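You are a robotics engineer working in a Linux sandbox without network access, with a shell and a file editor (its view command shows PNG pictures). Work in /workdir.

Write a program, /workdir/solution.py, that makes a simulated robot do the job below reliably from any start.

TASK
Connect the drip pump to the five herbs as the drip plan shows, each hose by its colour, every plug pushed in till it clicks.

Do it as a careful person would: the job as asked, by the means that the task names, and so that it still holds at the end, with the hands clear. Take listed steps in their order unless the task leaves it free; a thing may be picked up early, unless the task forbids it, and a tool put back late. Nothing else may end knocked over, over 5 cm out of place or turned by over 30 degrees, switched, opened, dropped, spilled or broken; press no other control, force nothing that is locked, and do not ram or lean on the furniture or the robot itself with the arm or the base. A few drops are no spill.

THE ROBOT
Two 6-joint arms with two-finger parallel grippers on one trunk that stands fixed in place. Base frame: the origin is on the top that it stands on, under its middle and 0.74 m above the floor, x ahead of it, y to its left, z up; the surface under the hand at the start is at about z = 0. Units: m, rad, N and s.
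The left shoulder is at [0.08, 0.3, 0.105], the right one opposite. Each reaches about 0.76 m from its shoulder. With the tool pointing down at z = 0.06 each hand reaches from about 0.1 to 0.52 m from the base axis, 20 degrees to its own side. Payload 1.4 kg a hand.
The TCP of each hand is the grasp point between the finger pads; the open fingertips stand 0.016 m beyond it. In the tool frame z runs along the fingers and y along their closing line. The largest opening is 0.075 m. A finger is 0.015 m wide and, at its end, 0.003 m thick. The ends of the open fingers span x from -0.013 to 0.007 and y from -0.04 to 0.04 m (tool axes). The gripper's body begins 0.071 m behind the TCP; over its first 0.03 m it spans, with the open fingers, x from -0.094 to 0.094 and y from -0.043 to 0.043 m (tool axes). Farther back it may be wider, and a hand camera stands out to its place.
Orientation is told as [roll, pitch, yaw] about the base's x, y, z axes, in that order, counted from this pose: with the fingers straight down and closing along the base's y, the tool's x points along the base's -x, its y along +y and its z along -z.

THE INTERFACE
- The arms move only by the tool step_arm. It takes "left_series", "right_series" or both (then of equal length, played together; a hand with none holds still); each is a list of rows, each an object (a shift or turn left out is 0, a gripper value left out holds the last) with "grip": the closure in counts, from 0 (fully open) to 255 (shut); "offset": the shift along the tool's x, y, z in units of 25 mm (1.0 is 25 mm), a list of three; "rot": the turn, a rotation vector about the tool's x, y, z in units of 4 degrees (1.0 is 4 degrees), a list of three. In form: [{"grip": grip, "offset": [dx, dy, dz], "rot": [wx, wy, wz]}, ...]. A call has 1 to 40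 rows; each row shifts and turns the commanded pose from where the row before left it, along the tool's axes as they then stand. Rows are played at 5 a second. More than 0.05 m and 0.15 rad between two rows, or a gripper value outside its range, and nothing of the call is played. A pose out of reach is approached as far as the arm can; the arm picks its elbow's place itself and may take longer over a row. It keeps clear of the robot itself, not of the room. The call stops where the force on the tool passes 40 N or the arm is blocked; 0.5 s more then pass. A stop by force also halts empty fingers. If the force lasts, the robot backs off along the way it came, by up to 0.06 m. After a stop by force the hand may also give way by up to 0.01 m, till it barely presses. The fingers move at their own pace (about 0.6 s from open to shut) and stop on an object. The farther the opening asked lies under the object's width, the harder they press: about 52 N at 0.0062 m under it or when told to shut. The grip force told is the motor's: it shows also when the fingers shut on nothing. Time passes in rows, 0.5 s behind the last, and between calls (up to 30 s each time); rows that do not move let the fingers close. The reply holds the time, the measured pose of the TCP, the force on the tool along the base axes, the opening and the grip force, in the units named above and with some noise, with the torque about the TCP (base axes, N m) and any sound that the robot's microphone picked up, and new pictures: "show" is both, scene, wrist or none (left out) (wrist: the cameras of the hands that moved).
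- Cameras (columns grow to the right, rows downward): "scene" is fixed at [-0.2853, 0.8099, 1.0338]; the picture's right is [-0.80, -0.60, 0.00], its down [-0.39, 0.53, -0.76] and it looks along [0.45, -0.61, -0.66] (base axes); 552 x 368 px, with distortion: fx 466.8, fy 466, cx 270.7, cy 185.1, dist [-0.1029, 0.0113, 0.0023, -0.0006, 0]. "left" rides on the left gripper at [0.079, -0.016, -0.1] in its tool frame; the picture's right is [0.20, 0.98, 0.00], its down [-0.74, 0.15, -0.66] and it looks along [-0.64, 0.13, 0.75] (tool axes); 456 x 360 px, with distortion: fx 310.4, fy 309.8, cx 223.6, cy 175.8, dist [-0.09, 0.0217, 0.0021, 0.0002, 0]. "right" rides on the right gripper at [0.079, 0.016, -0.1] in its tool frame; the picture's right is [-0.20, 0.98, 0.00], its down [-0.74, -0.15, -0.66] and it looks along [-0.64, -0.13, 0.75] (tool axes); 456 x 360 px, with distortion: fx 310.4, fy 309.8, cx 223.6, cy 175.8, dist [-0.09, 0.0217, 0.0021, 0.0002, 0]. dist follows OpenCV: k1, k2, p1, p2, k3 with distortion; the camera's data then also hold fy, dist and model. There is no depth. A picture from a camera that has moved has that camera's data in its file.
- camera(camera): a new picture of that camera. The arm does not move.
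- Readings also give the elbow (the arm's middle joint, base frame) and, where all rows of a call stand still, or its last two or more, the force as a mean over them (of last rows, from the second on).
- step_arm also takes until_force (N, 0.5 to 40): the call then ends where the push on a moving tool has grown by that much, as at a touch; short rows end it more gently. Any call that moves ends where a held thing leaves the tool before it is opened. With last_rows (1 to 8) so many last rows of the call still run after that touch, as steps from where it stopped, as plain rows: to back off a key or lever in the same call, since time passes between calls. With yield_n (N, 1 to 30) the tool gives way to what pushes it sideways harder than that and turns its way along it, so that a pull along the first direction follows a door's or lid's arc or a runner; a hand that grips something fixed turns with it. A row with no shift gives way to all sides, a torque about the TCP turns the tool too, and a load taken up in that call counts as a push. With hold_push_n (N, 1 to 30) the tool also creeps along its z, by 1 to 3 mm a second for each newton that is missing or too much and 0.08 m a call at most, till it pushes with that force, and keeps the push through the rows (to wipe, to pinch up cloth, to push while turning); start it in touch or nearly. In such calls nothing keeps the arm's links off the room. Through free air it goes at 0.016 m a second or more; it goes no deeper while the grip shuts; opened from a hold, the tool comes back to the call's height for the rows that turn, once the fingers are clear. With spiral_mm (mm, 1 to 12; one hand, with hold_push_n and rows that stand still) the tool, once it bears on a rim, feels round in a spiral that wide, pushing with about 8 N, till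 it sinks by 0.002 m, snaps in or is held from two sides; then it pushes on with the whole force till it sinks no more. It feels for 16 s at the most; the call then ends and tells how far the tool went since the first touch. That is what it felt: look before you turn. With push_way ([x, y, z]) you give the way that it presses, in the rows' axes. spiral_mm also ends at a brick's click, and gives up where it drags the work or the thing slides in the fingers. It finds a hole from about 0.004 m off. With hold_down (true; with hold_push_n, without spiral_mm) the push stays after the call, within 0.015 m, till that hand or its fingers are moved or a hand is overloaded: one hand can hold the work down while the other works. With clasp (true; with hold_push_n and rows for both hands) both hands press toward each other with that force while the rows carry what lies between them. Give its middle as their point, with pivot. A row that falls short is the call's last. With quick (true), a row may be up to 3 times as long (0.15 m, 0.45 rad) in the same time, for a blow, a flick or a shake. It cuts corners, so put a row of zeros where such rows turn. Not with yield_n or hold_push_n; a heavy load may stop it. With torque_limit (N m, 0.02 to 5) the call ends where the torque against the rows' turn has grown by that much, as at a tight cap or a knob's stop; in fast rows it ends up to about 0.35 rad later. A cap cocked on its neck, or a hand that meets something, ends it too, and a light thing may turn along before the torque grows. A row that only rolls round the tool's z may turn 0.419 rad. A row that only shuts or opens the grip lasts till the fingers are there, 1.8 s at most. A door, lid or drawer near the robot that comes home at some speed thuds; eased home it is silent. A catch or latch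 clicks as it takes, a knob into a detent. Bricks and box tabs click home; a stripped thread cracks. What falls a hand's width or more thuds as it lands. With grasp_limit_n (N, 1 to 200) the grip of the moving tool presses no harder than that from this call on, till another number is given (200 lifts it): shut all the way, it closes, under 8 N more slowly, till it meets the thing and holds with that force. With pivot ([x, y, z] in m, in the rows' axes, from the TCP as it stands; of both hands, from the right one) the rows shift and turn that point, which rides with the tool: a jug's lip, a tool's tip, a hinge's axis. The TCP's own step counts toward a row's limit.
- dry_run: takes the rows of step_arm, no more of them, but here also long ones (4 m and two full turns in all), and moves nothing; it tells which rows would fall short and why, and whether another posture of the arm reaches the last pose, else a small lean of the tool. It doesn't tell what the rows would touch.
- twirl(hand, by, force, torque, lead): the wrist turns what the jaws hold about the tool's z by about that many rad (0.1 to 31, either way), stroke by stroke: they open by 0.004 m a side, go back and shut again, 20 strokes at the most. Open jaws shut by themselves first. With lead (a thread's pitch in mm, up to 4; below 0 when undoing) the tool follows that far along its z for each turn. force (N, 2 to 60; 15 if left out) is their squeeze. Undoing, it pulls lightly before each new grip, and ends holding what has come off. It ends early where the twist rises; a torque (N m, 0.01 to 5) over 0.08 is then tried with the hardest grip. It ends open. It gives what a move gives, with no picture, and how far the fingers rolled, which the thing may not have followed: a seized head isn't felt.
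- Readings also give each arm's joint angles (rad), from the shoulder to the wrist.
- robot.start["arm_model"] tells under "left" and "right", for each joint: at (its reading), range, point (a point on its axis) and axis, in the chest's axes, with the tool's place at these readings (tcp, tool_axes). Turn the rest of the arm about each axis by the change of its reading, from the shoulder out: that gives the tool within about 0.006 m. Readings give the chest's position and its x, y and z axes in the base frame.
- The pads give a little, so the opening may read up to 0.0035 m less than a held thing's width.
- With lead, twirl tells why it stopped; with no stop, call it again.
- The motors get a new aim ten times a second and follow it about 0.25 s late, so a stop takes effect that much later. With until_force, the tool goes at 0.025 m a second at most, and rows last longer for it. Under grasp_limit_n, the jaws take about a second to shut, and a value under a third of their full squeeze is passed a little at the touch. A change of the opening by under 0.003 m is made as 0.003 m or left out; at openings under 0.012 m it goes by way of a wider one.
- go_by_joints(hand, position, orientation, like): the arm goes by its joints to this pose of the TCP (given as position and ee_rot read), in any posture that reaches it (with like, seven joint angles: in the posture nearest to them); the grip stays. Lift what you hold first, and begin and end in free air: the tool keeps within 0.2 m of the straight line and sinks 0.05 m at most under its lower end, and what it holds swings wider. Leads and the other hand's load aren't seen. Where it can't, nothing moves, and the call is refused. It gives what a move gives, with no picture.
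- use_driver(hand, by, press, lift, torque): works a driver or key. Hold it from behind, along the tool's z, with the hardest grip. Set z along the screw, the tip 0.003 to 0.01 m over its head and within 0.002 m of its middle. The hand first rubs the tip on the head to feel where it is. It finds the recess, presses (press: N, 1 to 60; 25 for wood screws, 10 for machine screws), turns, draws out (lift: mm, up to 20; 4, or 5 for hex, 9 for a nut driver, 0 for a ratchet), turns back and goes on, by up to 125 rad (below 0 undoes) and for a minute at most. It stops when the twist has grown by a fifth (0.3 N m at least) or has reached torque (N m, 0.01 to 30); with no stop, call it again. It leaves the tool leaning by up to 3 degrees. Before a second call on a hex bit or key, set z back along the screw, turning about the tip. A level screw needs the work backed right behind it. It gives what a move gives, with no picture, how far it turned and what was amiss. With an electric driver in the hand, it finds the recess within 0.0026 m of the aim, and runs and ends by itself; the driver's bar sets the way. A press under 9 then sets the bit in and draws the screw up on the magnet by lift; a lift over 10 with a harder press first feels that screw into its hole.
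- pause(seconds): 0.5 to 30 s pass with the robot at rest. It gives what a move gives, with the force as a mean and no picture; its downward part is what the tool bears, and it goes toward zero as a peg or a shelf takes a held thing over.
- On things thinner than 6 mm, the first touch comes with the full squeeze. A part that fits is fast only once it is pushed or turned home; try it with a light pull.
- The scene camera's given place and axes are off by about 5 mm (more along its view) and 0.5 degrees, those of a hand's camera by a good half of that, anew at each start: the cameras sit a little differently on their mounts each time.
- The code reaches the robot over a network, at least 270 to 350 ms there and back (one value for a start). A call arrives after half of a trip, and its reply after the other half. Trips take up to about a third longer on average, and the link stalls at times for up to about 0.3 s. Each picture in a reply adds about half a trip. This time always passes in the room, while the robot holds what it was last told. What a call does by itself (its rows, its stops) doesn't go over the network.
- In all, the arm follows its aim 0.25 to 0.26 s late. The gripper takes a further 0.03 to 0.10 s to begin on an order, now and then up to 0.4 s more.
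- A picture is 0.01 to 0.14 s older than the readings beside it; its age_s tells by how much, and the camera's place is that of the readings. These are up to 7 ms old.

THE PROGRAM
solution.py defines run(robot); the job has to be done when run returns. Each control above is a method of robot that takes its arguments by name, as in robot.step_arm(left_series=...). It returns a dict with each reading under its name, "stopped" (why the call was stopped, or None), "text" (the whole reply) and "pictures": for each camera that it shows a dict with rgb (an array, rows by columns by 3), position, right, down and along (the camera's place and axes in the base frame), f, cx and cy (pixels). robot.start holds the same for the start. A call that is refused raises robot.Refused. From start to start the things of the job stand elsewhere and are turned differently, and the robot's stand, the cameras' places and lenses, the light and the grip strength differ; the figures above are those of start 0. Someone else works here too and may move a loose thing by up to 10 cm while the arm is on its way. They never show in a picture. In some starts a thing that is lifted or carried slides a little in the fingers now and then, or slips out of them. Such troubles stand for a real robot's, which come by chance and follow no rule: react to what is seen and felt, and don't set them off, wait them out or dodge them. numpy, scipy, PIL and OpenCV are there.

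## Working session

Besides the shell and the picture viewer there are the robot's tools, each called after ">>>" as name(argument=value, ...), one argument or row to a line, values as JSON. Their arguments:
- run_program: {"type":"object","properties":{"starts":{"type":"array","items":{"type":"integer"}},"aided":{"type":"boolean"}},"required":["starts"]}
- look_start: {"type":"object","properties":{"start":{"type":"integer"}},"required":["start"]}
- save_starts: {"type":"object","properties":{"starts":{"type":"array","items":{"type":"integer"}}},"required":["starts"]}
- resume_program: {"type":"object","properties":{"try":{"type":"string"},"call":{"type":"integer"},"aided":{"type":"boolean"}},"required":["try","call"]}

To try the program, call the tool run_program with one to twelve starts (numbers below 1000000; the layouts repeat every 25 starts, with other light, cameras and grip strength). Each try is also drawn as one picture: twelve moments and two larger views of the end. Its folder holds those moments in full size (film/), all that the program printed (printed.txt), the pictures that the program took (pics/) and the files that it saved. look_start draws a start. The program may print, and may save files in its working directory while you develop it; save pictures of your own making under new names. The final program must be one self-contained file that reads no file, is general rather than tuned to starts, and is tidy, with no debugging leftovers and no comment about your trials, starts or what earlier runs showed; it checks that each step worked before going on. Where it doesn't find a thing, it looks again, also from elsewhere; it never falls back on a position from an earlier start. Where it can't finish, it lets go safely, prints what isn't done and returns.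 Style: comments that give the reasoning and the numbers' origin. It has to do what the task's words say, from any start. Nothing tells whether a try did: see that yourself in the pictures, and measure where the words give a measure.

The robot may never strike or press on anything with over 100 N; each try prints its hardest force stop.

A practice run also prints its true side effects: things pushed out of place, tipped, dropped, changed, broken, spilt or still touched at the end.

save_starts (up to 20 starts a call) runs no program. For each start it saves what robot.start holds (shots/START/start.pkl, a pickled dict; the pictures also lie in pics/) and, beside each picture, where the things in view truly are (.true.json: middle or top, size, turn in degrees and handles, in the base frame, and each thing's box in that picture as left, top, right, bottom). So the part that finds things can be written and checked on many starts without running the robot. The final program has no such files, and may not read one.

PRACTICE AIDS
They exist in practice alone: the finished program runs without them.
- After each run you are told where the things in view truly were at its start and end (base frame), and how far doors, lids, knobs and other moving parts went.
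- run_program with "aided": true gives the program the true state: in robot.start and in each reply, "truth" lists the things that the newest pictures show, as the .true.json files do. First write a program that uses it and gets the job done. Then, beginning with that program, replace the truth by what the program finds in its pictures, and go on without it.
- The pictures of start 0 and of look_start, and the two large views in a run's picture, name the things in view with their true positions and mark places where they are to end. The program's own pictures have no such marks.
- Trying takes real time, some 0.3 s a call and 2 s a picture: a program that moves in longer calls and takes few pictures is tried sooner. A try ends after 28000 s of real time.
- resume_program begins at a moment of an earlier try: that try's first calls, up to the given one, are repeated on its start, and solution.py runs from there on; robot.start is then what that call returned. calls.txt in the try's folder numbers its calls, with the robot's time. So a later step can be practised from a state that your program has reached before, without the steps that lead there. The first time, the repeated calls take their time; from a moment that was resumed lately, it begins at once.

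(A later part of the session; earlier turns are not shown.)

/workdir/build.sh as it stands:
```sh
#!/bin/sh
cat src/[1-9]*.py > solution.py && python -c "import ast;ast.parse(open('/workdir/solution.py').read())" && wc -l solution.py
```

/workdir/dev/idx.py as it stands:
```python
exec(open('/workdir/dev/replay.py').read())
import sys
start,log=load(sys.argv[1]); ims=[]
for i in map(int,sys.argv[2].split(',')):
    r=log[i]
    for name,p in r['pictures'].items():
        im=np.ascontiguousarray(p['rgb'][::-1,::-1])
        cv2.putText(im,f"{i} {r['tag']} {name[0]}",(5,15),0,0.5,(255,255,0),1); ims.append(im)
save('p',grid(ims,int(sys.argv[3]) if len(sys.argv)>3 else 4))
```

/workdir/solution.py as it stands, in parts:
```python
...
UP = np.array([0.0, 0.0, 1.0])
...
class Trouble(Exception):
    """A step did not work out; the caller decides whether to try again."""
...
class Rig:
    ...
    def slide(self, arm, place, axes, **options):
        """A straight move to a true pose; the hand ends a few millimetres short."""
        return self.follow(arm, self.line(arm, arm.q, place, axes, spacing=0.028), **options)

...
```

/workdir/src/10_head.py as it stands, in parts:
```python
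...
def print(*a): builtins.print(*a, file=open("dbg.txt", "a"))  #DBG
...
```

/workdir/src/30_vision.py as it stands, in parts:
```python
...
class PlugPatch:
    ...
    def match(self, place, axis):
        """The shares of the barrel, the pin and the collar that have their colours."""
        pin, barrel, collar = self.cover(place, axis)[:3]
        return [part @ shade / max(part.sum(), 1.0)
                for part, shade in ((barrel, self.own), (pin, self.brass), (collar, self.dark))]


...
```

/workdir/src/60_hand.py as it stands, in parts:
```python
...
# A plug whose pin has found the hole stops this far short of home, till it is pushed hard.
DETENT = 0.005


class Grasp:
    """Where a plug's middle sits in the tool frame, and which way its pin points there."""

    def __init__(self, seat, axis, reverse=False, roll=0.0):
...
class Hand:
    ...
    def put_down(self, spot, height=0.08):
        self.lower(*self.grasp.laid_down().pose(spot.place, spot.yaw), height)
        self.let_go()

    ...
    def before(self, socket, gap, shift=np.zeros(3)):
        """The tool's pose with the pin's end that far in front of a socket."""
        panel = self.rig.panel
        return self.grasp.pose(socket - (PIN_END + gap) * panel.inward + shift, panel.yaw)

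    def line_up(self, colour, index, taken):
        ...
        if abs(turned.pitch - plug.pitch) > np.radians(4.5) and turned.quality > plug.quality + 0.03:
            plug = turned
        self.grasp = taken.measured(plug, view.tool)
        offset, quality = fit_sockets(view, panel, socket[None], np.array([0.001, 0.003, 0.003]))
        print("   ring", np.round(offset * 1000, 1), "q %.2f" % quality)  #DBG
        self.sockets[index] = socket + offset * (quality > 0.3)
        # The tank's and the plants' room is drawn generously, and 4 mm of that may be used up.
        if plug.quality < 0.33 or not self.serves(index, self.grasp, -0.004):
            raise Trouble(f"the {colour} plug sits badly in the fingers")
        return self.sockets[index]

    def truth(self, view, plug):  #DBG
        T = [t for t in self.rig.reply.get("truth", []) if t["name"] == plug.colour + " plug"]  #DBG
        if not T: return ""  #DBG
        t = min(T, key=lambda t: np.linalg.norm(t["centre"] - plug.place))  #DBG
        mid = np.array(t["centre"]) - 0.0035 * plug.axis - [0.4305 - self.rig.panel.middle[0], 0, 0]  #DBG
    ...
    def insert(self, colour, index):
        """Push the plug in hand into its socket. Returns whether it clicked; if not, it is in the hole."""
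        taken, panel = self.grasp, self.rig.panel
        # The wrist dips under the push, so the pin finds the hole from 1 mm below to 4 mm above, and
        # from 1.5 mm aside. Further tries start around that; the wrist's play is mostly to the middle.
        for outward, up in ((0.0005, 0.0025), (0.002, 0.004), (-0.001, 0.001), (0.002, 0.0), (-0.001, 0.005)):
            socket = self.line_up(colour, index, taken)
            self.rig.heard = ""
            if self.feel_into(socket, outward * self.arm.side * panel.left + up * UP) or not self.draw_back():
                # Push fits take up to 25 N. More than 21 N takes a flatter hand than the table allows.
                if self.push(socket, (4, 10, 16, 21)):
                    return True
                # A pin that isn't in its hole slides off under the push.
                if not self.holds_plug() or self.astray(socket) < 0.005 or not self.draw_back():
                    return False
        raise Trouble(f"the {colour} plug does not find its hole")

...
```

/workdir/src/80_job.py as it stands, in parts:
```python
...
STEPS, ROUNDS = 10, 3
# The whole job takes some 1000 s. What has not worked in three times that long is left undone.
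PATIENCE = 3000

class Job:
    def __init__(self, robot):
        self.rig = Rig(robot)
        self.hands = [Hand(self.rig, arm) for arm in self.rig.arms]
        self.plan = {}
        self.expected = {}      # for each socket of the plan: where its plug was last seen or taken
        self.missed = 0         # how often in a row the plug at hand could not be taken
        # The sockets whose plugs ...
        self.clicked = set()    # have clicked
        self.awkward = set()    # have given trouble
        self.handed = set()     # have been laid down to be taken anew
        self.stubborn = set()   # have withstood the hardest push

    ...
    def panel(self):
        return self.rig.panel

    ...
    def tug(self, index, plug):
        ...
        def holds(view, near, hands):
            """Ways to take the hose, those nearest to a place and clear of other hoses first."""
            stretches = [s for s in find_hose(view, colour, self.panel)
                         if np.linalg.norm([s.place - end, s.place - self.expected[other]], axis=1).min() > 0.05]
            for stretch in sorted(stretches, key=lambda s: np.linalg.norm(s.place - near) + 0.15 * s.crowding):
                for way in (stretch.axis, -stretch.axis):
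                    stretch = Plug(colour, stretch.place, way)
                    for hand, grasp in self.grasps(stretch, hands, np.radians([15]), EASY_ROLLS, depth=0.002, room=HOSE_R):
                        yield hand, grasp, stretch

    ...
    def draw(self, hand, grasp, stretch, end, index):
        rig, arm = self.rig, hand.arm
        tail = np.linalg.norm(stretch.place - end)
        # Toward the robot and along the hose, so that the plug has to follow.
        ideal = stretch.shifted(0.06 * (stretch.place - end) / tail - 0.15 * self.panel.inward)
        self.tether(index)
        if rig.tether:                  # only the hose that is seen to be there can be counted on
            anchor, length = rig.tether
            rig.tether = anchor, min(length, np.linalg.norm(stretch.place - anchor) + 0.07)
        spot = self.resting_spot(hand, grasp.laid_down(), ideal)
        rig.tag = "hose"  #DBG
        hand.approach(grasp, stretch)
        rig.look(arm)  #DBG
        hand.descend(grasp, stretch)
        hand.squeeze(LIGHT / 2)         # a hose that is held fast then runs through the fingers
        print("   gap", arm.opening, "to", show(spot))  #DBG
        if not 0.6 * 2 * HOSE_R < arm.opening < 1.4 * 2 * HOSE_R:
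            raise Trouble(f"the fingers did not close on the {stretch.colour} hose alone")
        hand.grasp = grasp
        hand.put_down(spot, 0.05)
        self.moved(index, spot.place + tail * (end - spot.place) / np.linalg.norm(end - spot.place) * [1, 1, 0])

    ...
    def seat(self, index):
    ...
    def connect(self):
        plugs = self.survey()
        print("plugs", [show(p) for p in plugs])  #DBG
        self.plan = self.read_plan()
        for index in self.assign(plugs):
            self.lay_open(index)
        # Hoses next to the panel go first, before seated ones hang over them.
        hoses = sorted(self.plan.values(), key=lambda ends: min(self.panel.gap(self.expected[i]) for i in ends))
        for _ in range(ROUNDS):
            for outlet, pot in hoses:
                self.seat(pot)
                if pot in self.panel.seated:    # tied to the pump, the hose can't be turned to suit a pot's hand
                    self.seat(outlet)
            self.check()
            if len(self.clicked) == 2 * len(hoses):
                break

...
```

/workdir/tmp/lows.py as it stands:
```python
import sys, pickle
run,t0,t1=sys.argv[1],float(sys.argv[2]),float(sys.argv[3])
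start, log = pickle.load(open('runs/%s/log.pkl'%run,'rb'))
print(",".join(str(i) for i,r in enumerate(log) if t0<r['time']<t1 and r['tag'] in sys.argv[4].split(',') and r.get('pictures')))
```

View /workdir/tmp/p.png

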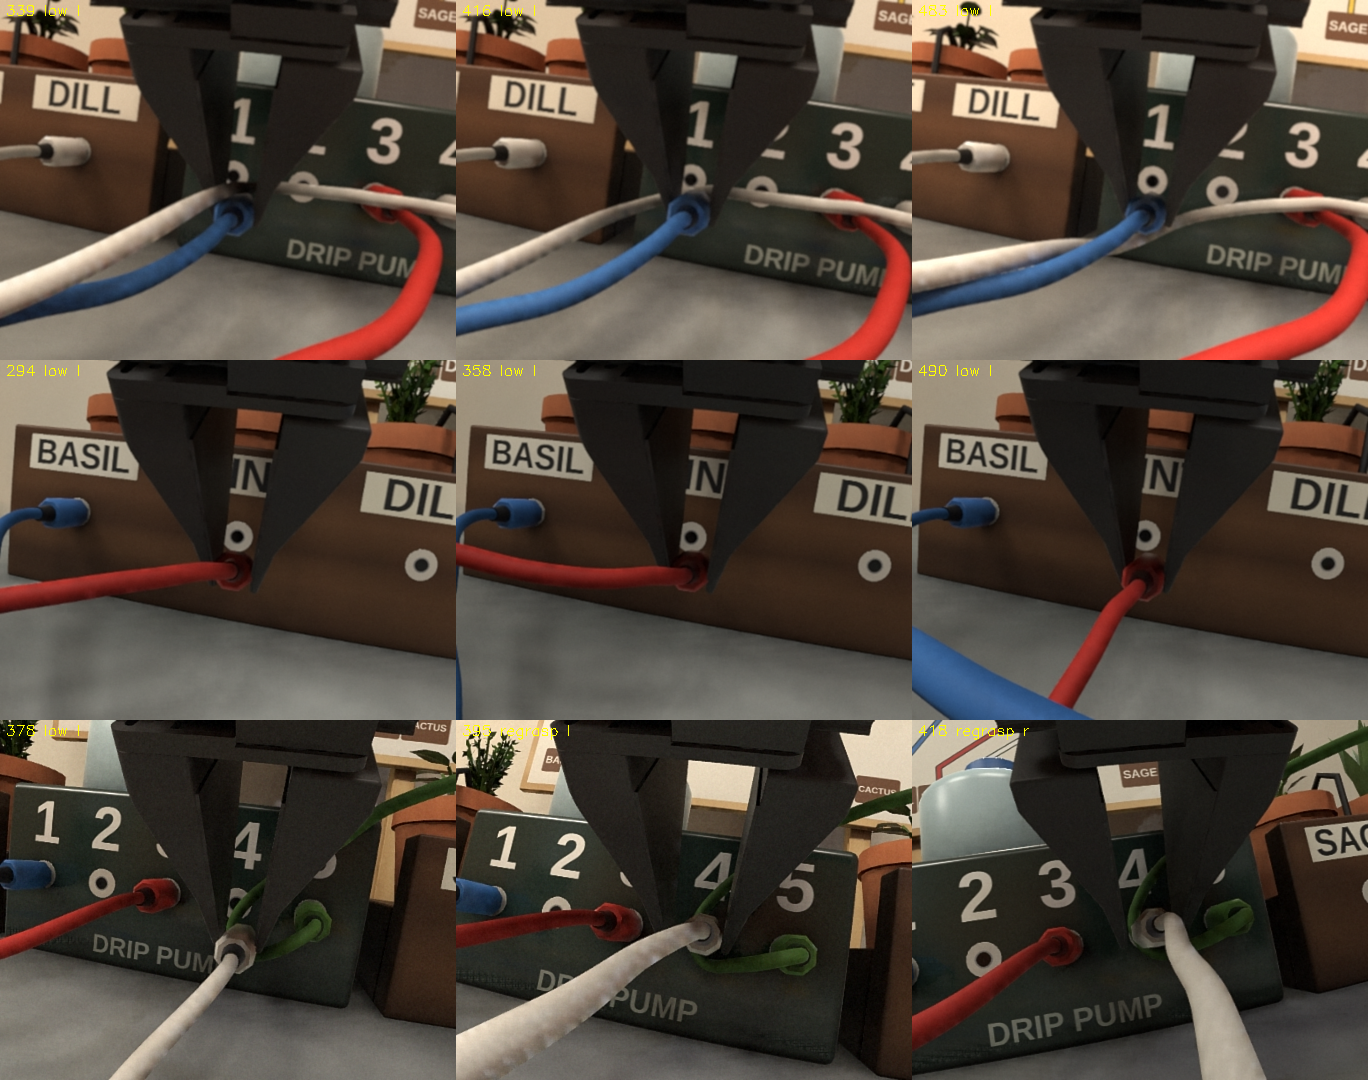

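```bash
cd /workdir && cat > tmp/ringq.py <<'EOF'
import glob, re, sys, numpy as np, collections
res=[]
for f in sorted(sum((glob.glob('runs/%s_*/dbg.txt'%n) for n in sys.argv[1:]),[])):
    L=open(f).read().splitlines(); cur=None; sock=None
    for l in L:
        if l.startswith('socket'): sock=l
        m=re.match(r'   ring .* q ([\d.]+)',l)
        if m:
            cur=dict(f=f[5:18],q=float(m[1]),ok=0,s=sock,sp=0); res.append(cur)
        elif cur and l.startswith(('Trying','socket')): cur=None
        elif cur:
            if 'snap' in l: cur['ok']=1
            if 'spiral' in l: cur['sp']=1
res=[r for r in res if r['sp']]
q=np.array([r['q'] for r in res]); ok=np.array([r['ok'] for r in res])
for a,b in zip([0,.3,.4,.5,.55,.6,.65,.7,.75,.8],[.3,.4,.5,.55,.6,.65,.7,.75,.8,1]):
    m=(q>=a)&(q<b); print(a,b,m.sum(),ok[m].sum())
c=collections.defaultdict(list)
for r in res:
    if r['q']<0.58: c[r['f']+r['s']].append((r['q'],r['ok']))
for k,v in c.items(): print(k,v)
EOF
python3 tmp/ringq.py 029 030 031; awk '/^socket 6 red/{p=1} /^socket [0-57-9]/{p=0} p' runs/031_start123/dbg.txt | grep -E "in hand|spiral|Trying|expect|take|pressed" | sed -E 's/twist //; s/F \[[^]]*\]//; s/roll 0//; s/  +/ /g' | cut -c1-140
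```

```text
0 0.3 2 0
0.3 0.4 4 1
0.4 0.5 11 1
0.5 0.55 10 6
0.55 0.6 17 13
0.6 0.65 27 25
0.65 0.7 55 47
0.7 0.75 84 69
0.75 0.8 98 75
0.8 1 9 5
029_start71/dsocket 3 white t 1517 [(0.52, 1)]
030_start75/dsocket 4 green t 667 [(0.17, 0), (0.42, 0), (0.4, 0), (0.4, 0), (0.45, 0), (0.39, 0)]
030_start75/dsocket 1 yellow t 1726 [(0.38, 1)]
030_start77/dsocket 9 green t 763 [(0.54, 1)]
030_start77/dsocket 4 green t 846 [(0.47, 1)]
030_start77/dsocket 8 yellow t 1857 [(0.57, 1)]
030_start79/dsocket 5 blue t 237 [(0.57, 1)]
030_start79/dsocket 9 green t 437 [(0.52, 1)]
030_start83/dsocket 0 blue t 430 [(0.16, 0)]
030_start94/dsocket 5 blue t 618 [(0.5, 1)]
030_start94/dsocket 0 blue t 720 [(0.51, 1)]
031_start104/socket 4 green t 525 [(0.57, 1)]
031_start107/socket 3 white t 960 [(0.34, 0)]
031_start108/socket 5 blue t 412 [(0.5, 1)]
031_start114/socket 7 white t 706 [(0.55, 1)]
031_start119/socket 2 red t 474 [(0.51, 0)]
031_start119/socket 0 blue t 873 [(0.34, 0), (0.42, 0), (0.44, 0), (0.44, 0), (0.44, 0), (0.49, 0), (0.53, 0), (0.48, 0), (0.5, 0), (0.5, 0)]
031_start121/socket 9 green t 472 [(0.57, 1)]
031_start123/socket 8 yellow t 1865 [(0.57, 1)]
 take left seat [ 0.2 0. 17.2] tilt 22.0 skew 0.0 roll -22 onward red [345. 435. 8.] yaw 60 pitch 0.0 q 0.00 t 769
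 expect seat [ 0.3 0. 16.9] tilt 22.3 skew 0.0 gap 0.0161
 pressed [-2.3 2.2 -1.3] grip 5.2 [(0.008, 91)]
 expect seat [-2.3 0. 14.8] tilt 41.3 skew 0.0 gap 0.0152
 in hand seat [ 0.2 -0.5 11.3] tilt 41.3 skew 0.3 q 0.38 turned 5.4 q 0.42 ERR [-2. 3. -1.] pitch -1.1
Trying again: the red plug sits badly in the fingers.
 take left seat [ 1.3 0. 19. ] tilt 41.0 skew 0.0 roll 22 onward red [345. 315. 8.] yaw -45 pitch 0.0 q 0.00 t 849
 expect seat [ 0.4 0. 17.9] tilt 54.7 skew 0.0 gap 0.0151
 pressed [ 0.7 -0.1 -0.8] grip 4.3 [(0.01, 80)]
 expect seat [-2. 0. 14.6] tilt 41.4 skew 0.0 gap 0.0153
 in hand seat [-2.8 -0.3 9.3] tilt 41.7 skew 0.2 q 0.37 turned -5.1 q 0.42 ERR [0. 4. 2.] pitch 9.7
 spiral None tip [ 1.3 2.2 -7.7] [-1.3 14.9 -1. ] [2.6 2.1 4.8]
 in hand seat [-2.7 -0.3 9.7] tilt 41.6 skew -0.1 q 0.40 turned -3.5 q 0.43 ERR [0. 3. 2.] pitch 10.3
 spiral None tip [ 1.2 -4.5 -13.7] [-1.9 11.9 0.7] [ 2.1 -6.2 -2.3]
 in hand seat [-2.8 -0.1 9.4] tilt 41.6 skew 0.2 q 0.37 turned -4.9 q 0.42 ERR [1. 3. 2.] pitch 10.0
 spiral None tip [ 0.8 0.4 -13.8] [-0.8 14.5 -1.1] [2.6 0.5 1. ]
 in hand seat [-2.9 -0.3 9.5] tilt 41.6 skew -0.1 q 0.41 turned -4.0 q 0.46 ERR [1. 4. 2.] pitch 10.4
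 spiral None tip [ 1.7 5.8 -13. ] [-2.9 13.2 0.6] [2.4 4.6 4.5]
 in hand seat [-7.2 0.5 14.4] tilt 41.8 skew -0.1 q 0.40 turned -4.2 q 0.44 ERR [7. 5. 2.] pitch 9.6
 spiral None tip [ 7.9 0.8 -6. ] [-0.4 14.3 -1.5] [3.1 3.3 4.5]
Trying again: the red plug does not find its hole.
 take left seat [-1.3 0. 16. ] tilt 41.0 skew 0.0 onward red [240. 405. 8.] yaw -15 pitch 0.0 q 0.00 t 1075
 expect seat [-1. 0. 15.6] tilt 58.8 skew 0.0 gap 0.0152
 pressed [-1.3 -3.4 -1.6] grip 4.9 [(0.009, 85)]
 expect seat [-2.3 0. 14.8] tilt 41.5 skew 0.0 gap 0.0153
 in hand seat [-2.4 -0.1 10.1] tilt 41.6 skew -0.3 q 0.41 turned 0.4 q 0.43 ERR [-0. 5. 1.] pitch 4.8
 spiral None tip [ -0.5 -6. -15.8] [ 3.7 11.9 -0.3] [ 1.7 -6.7 -1.5]
 in hand seat [-2.5 -0.1 10.4] tilt 41.6 skew -0.5 q 0.42 turned -0.2 q 0.42 ERR [-0. 4. 2.] pitch 4.9
 spiral None tip [ 0.1 -3. -15.2] [-0.8 13.3 -1.1] [ 2.2 -4.5 -2.1]
 in hand seat [-2.6 -0. 10.4] tilt 41.7 skew -0.2 q 0.41 turned -0.3 q 0.42 ERR [-1. 3. 1.] pitch 4.8
 spiral None tip [ 0.4 -3.8 -15.3] [ 2. 14.7 -3.2] [ 2.8 -3.6 -1.3]
 in hand seat [-2.7 -0.2 10.1] tilt 41.6 skew -0.3 q 0.40 turned -0.1 q 0.41 ERR [-0. 4. 1.] pitch 5.5
 spiral None tip [ -0.1 0.7 -11.3] [-5. 13.5 -0.2] [ 2.4 -2.3 2.2]
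 in hand seat [-2.7 -0.2 10.4] tilt 41.6 skew -0.3 q 0.41 turned -0.2 q 0.42 ERR [-1. 4. 2.] pitch 6.1
 spiral sank tip [6.1 1.8 5.1] [0.2 2.2 0.4] [5.1 0.5 1.6]
Trying again: the red plug does not find its hole.
 take left seat [-1.3 0. 13. ] tilt 19.1 skew 0.0 onward red [255. 210. 8.] yaw 30 pitch 0.0 q 0.00 t 1417
 expect seat [ 0.4 0. 12.3] tilt 41.2 skew 0.0 gap 0.0159
 pressed [-5. 3.4 -0.7] grip 5.1 [(0.01, 94)]
 expect seat [ 0.4 0. 13.4] tilt 41.9 skew 0.0 gap 0.0158
 in hand seat [-4.7 0.2 14. ] tilt 41.6 skew 0.3 q 0.33 turned 4.2 q 0.37 ERR [-1. 6. -1.] pitch -4.0
Trying again: the red plug sits badly in the fingers.
 take left seat [-0.4 0. 15.8] tilt 22.0 skew 0.0 onward red [345. 330. 8.] yaw 0 pitch 0.0 q 0.00 t 1489
 expect seat [ 0.1 0. 14.7] tilt 31.2 skew 0.0 gap 0.0152
 pressed [ 0.8 -0.1 -1. ] grip 4.4 [(0.008, 90)]
 expect seat [-1.7 0. 14.3] tilt 41.5 skew 0.0 gap 0.0152
 in hand seat [ 1. 0.4 11.4] tilt 41.3 skew 0.4 q 0.41 turned 2.9 q 0.43 ERR [ 3. 6. -0.] pitch -0.0
 spiral stopped in row 3 (left hand): the force on the tool passed its limit at 40 N (the readings are from after the stop); the commanded p
 expect seat [-2.2 0. 16.7] tilt 55.0 skew 0.0 gap 0.0145
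 expect seat [-0.9 0. 17.1] tilt 55.2 skew 0.0 gap 0.0145
```

```bash
cd /workdir && cat > tmp/tries.py <<'EOF'
import glob, re, sys, numpy as np, collections
n=collections.Counter(); ok=collections.Counter(); seqs=[]
for f in sorted(sum((glob.glob('runs/%s_*/dbg.txt'%n) for n in sys.argv[1:]),[])):
    k=0; seq=[]; err=''
    for l in open(f).read().splitlines():
        if l.startswith('  take'):
            if len(seq)>1: seqs.append((f[5:18],seq))
            k=0; seq=[]
        if 'in hand' in l: err=re.sub(r'\s+',' ',l.split('ERR')[-1]).replace('. ',' ').replace('.]',']').replace('pitch ','')
        if l.startswith('   spiral'): k+=1; n[k]+=1; seq.append(err); done=False
        if 'snap' in l and k and not done: ok[k]+=1; done=True; seq[-1]+='*'
print(n,ok)
for f,s in seqs: print(f,len(s),s[0],'..',s[-1])
EOF
python3 tmp/tries.py 030 031
```

```text
Counter({1: 255, 2: 30, 3: 12, 4: 8, 5: 7}) Counter({1: 214, 2: 18, 3: 4, 5: 2, 4: 1})
030_start75/d 2  [ 5 -4 -1] -0.8 ..  [ 5 -3 -1] -0.9*
030_start75/d 5  [-1 -6 -4] -21.2 ..  [-1 -4 -4] -20.9
030_start77/d 4  [-6 2 4] 4.9 ..  [-6 -1 5] 3.2*
030_start81/d 3  [ 2 1 -1] -4.1 ..  [ 1 0 -1] -4.7*
030_start82/d 2  [1 1 0] -1.7 ..  [-0 -0 -0] -2.1*
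030_start83/d 3  [ 2 -4 0] -0.8 ..  [ 3 -6 -0] -1.0*
030_start86/d 2  [ 1 -6 -0] -1.3 ..  [ 1 -6 1] -0.2*
030_start89/d 2  [ 0 2 -0] -0.3 ..  [0 4 0] 0.1*
030_start89/d 2  [ 0 1 -0] -0.1 ..  [-2 0 1] 0.1*
030_start94/d 2  [-3 0 2] 0.6 ..  [-5 2 2] 0.2*
030_start94/d 2  [4 1 2] 0.3 ..  [3 3 1] -0.4*
030_start98/d 2  [-3 5 2] -1.2 ..  [3 6 2] 3.9*
031_start100/ 2  [ 2 -5 1] -1.1 ..  [ 0 -7 -1] -5.7*
031_start100/ 2  [-3 -8 2] 0.1 ..  [-4 -9 2] 0.6*
031_start100/ 5  [-4 -4 1] -0.1 ..  [-5 -3 1] 0.3*
031_start102/ 2  [ 2 0 -2] -5.8 ..  [ 3 1 -1] -5.0*
031_start102/ 2  [-0 1 1] 0.7 ..  [-2 4 1] 0.3*
031_start107/ 3  [ 3 2 -0] -1.0 ..  [3 2 0] -1.4*
031_start108/ 2  [ 9 -3 -1] -2.2 ..  [ 9 -4 -2] -4.3*
031_start108/ 3  [ 2 -5 -1] -4.8 ..  [ 3 -7 -1] -4.1*
031_start119/ 5  [ 1 2 -0] -1.3 ..  [ 2 -1 1] -0.6
031_start119/ 5  [ 5 2 -0] 0.1 ..  [5 1 0] 0.0
031_start119/ 2  [1 0 1] -0.5 ..  [-0 -3 1] -1.0*
031_start119/ 2  [ 3 0 -1] -1.8 ..  [4 0 1] -2.1*
031_start121/ 5  [-1 4 1] -0.0 ..  [-0 5 1] -0.6*
031_start121/ 2  [5 4 1] 3.0 ..  [3 6 0] 0.0*
031_start123/ 5  [0 4 2] 9.7 ..  [7 5 2] 9.6
031_start123/ 5  [-0 5 1] 4.8 ..  [-1 4 2] 6.1
```

```bash
cd /workdir && a=$(python3 tmp/lows.py 031_start100 630 660 find,hover,near) && b=$(python3 tmp/lows.py 031_start111 397 425 find,hover,near) && echo $a $b && python3 dev/idx.py 031_start100 $(echo $a | cut -d, -f1-3) 3 && cp tmp/p.png tmp/a.png && python3 dev/idx.py 031_start111 $(echo $b | cut -d, -f1-3) 3 && python3 -c "
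import cv2,numpy as np
cv2.imwrite('tmp/p.png',np.vstack([cv2.imread('tmp/%s.png'%n) for n in 'ap']))"; awk '/^socket 4 green/{p=1} /Trying/{p=0} p' runs/031_start100/dbg.txt runs/031_start111/dbg.txt | cut -c1-130
```

```text
230,231,232,235 145,146,147,150
socket 4 green t 630
  found green [290.  65.   8.] yaw 62 pitch 0.0 q 0.00 match 0.56 0.77 0.60 moved 60
  take right seat [-1.3  0.  16. ] tilt 41.0 skew 0.0 roll 0 onward None t 638
   seen ['green [292.  69.   8.] yaw 61 pitch 0.0 q 0.00']
   fit  green [291.  68.   8.] yaw 61 pitch -0.0 q 0.45 ERR [ 3. -2.  0.] pitch -0.0
      settle [0.7 2.5 2.4] [ 0.8 -0.2 -0.3] [2. 3. 0.]
   near green [301.  62.   9.] yaw 57 pitch -0.9 q 0.24
      settle [-1.2  0.7 -2.7] [-0.1 -0.1  0.2] [-1. -1.  2.]
   miss 0.011 [-1.2  0.7 -2.7]
      settle [-1.2 -1.9 -2.5] [-0.5  0.6  0.2] [-0. -2.  4.]
   miss 0.005 [-1.2 -1.9 -2.5]
      settle [-4.6 -6.3 -5.4] [-2.2  1.5  0.2] [-1. -2.  9.]
   miss 0.0 [-4.6 -6.3 -5.4]
   gap 0.0
socket 4 green t 397
  found green [309. 109.   8.] yaw 48 pitch 0.0 q 0.00 match 0.54 0.36 0.85 moved 113
  take right seat [-1.3  0.  16. ] tilt 41.0 skew 0.0 roll 0 onward None t 404
   seen ['green [311. 108.   8.] yaw 60 pitch 0.0 q 0.00']
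   fit  green [311. 108.   8.] yaw 58 pitch 0.6 q 0.49 ERR [ 4. -3.  0.] pitch 0.6
      settle [-0.2  2.4  2.6] [0.5 0.1 0.2] [2. 3. 1.]
   near green [310. 114.  12.] yaw 58 pitch 0.5 q 0.34
      settle [-1.7 -0.2 -3. ] [-0.4  0.1 -0.1] [-0. -1.  4.]
   miss 0.011 [-1.7 -0.2 -3. ]
      settle [-2.7 -1.9 -2.6] [-0.7  0.9  0.3] [ 0. -2.  5.]
   miss 0.005 [-2.7 -1.9 -2.6]
      settle [-3.5 -3.3 -4.5] [-0.9  1.   0.2] [-1. -4.  8.]
   miss 0.0 [-3.5 -3.3 -4.5]
   gap 0.005
```

View /workdir/tmp/p.png

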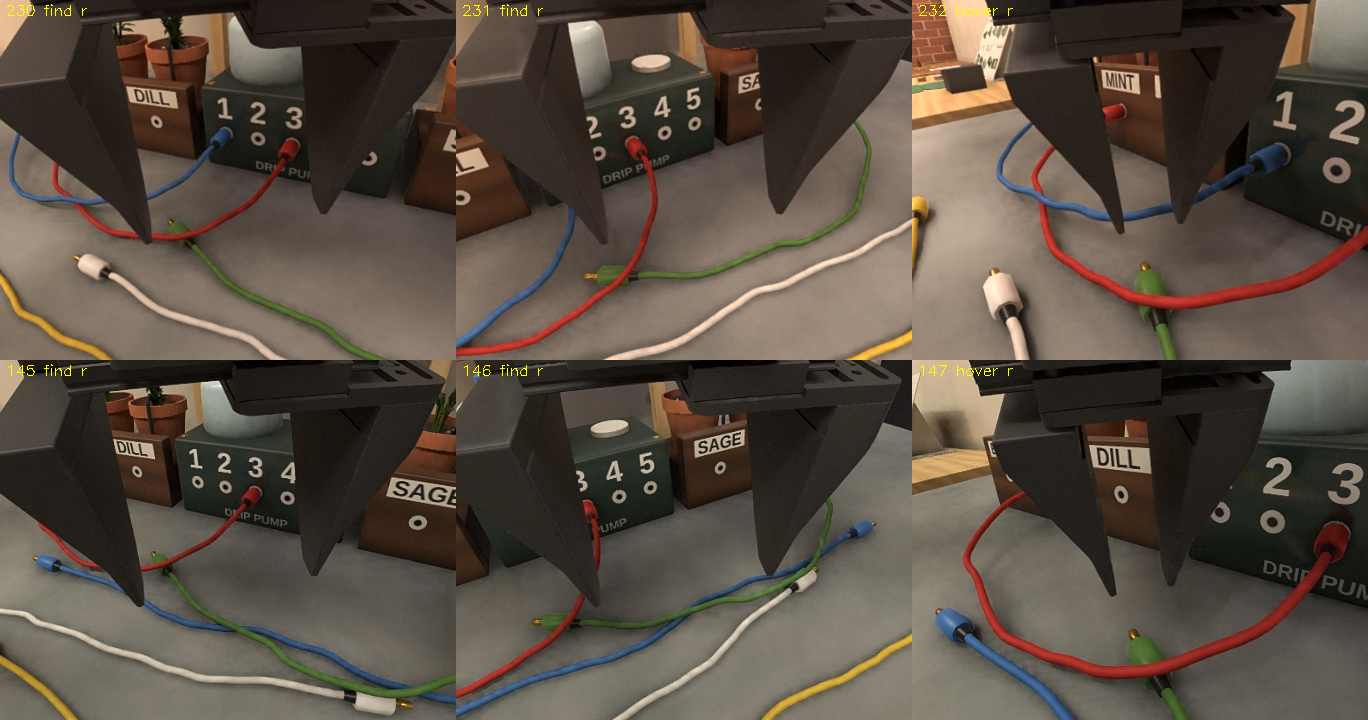

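```bash
cd /workdir && python3 - <<'EOF'
def sub(path, old, new, n=1):
    s = open(path).read()
    assert s.count(old) == n, (path, old, s.count(old))
    open(path, "w").write(s.replace(old, new))

sub("src/60_hand.py", '''            raise Trouble(f"the {colour} plug sits badly in the fingers")
        return self.sockets[index]
''', '''            raise Trouble(f"the {colour} plug sits badly in the fingers")
        if quality < 0.55:              # a hose lies across the ring; from above, the barrel presses it down
            for gap, height in ((0.035, -0.012), (0.035, 0.025), (0.005, 0.025)):
                rig.tag = "comb"  #DBG
                rig.slide(arm, *self.before(self.sockets[index], gap, height * UP), step=0.015)
        return self.sockets[index]
''')
sub("src/60_hand.py", '''        # The wrist dips under the push, so the pin finds the hole from 1 mm below to 4 mm above, and
        # from 1.5 mm aside. Further tries start around that; the wrist's play is mostly to the middle.
        for outward, up in ((0.0005, 0.0025), (0.002, 0.004), (-0.001, 0.001), (0.002, 0.0), (-0.001, 0.005)):
''', '''        for outward, up in STARTS:
''')
sub("src/60_hand.py", '''DETENT = 0.005

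''', '''DETENT = 0.005
# The wrist dips under the push, so the pin finds the hole from 1 mm below to 4 mm above, and from
# 1.5 mm aside. It is set down this far outward and up in turn; the wrist's play is mostly inward.
AIMS = [(0.0005, 0.0025), (0.002, 0.004), (-0.001, 0.001), (-0.001, 0.005), (0.002, 0.0), (0.001, 0.008)]

''')
sub("src/60_hand.py", "in STARTS:", "in AIMS:")

sub("src/80_job.py", '''        for _ in range(ROUNDS):
            for outlet, pot in hoses:
                self.seat(pot)
                if pot in self.panel.seated:    # tied to the pump, the hose can't be turned to suit a pot's hand
                    self.seat(outlet)
''', '''        for again in range(ROUNDS):
            for outlet, pot in hoses:
                self.seat(pot)
                # Tied to the pump, a hose can hardly be turned to suit the one hand that reaches its pot.
                if pot in self.panel.seated or again:
                    self.seat(outlet)
''')
sub("src/80_job.py", '''# The whole job takes some 1000 s. What has not worked in three times that long is left undone.
PATIENCE = 3000''', '''# The whole job takes some 1300 s. What has not worked in about four times that long is left undone.
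PATIENCE = 5000''')
sub("src/80_job.py", '''        self.missed = 0         # how often in a row the plug at hand could not be taken
''', '''        self.missed = 0         # how often in a row the plug at hand could not be taken
        self.fumbled = []       # where the fingers failed to get hold of a hose
''')
sub("src/80_job.py", '''            for stretch in sorted(stretches, key=lambda s: np.linalg.norm(s.place - near) + 0.15 * s.crowding):
''', '''            for stretch in sorted(stretches, key=lambda s: np.linalg.norm(s.place - near) + 0.15 * s.crowding
                                  + 0.1 * sum(np.linalg.norm(s.place - place) < 0.04 for place in self.fumbled)):
''')
sub("src/80_job.py", '''        rig.tag = "hose"  #DBG
''', '''        self.fumbled.append(stretch.place)
        rig.tag = "hose"  #DBG
''')
sub("src/80_job.py", '''        hand.grasp = grasp
        hand.put_down(spot, 0.05)
''', '''        self.fumbled.pop()
        hand.grasp = grasp
        hand.put_down(spot, 0.05)
''')
EOF
./build.sh && python3 -c "import ast;ast.parse(open('solution.py').read())" && rm -rf old/src_032 && cp -r src old/src_032
```

```text
2058 solution.py
```

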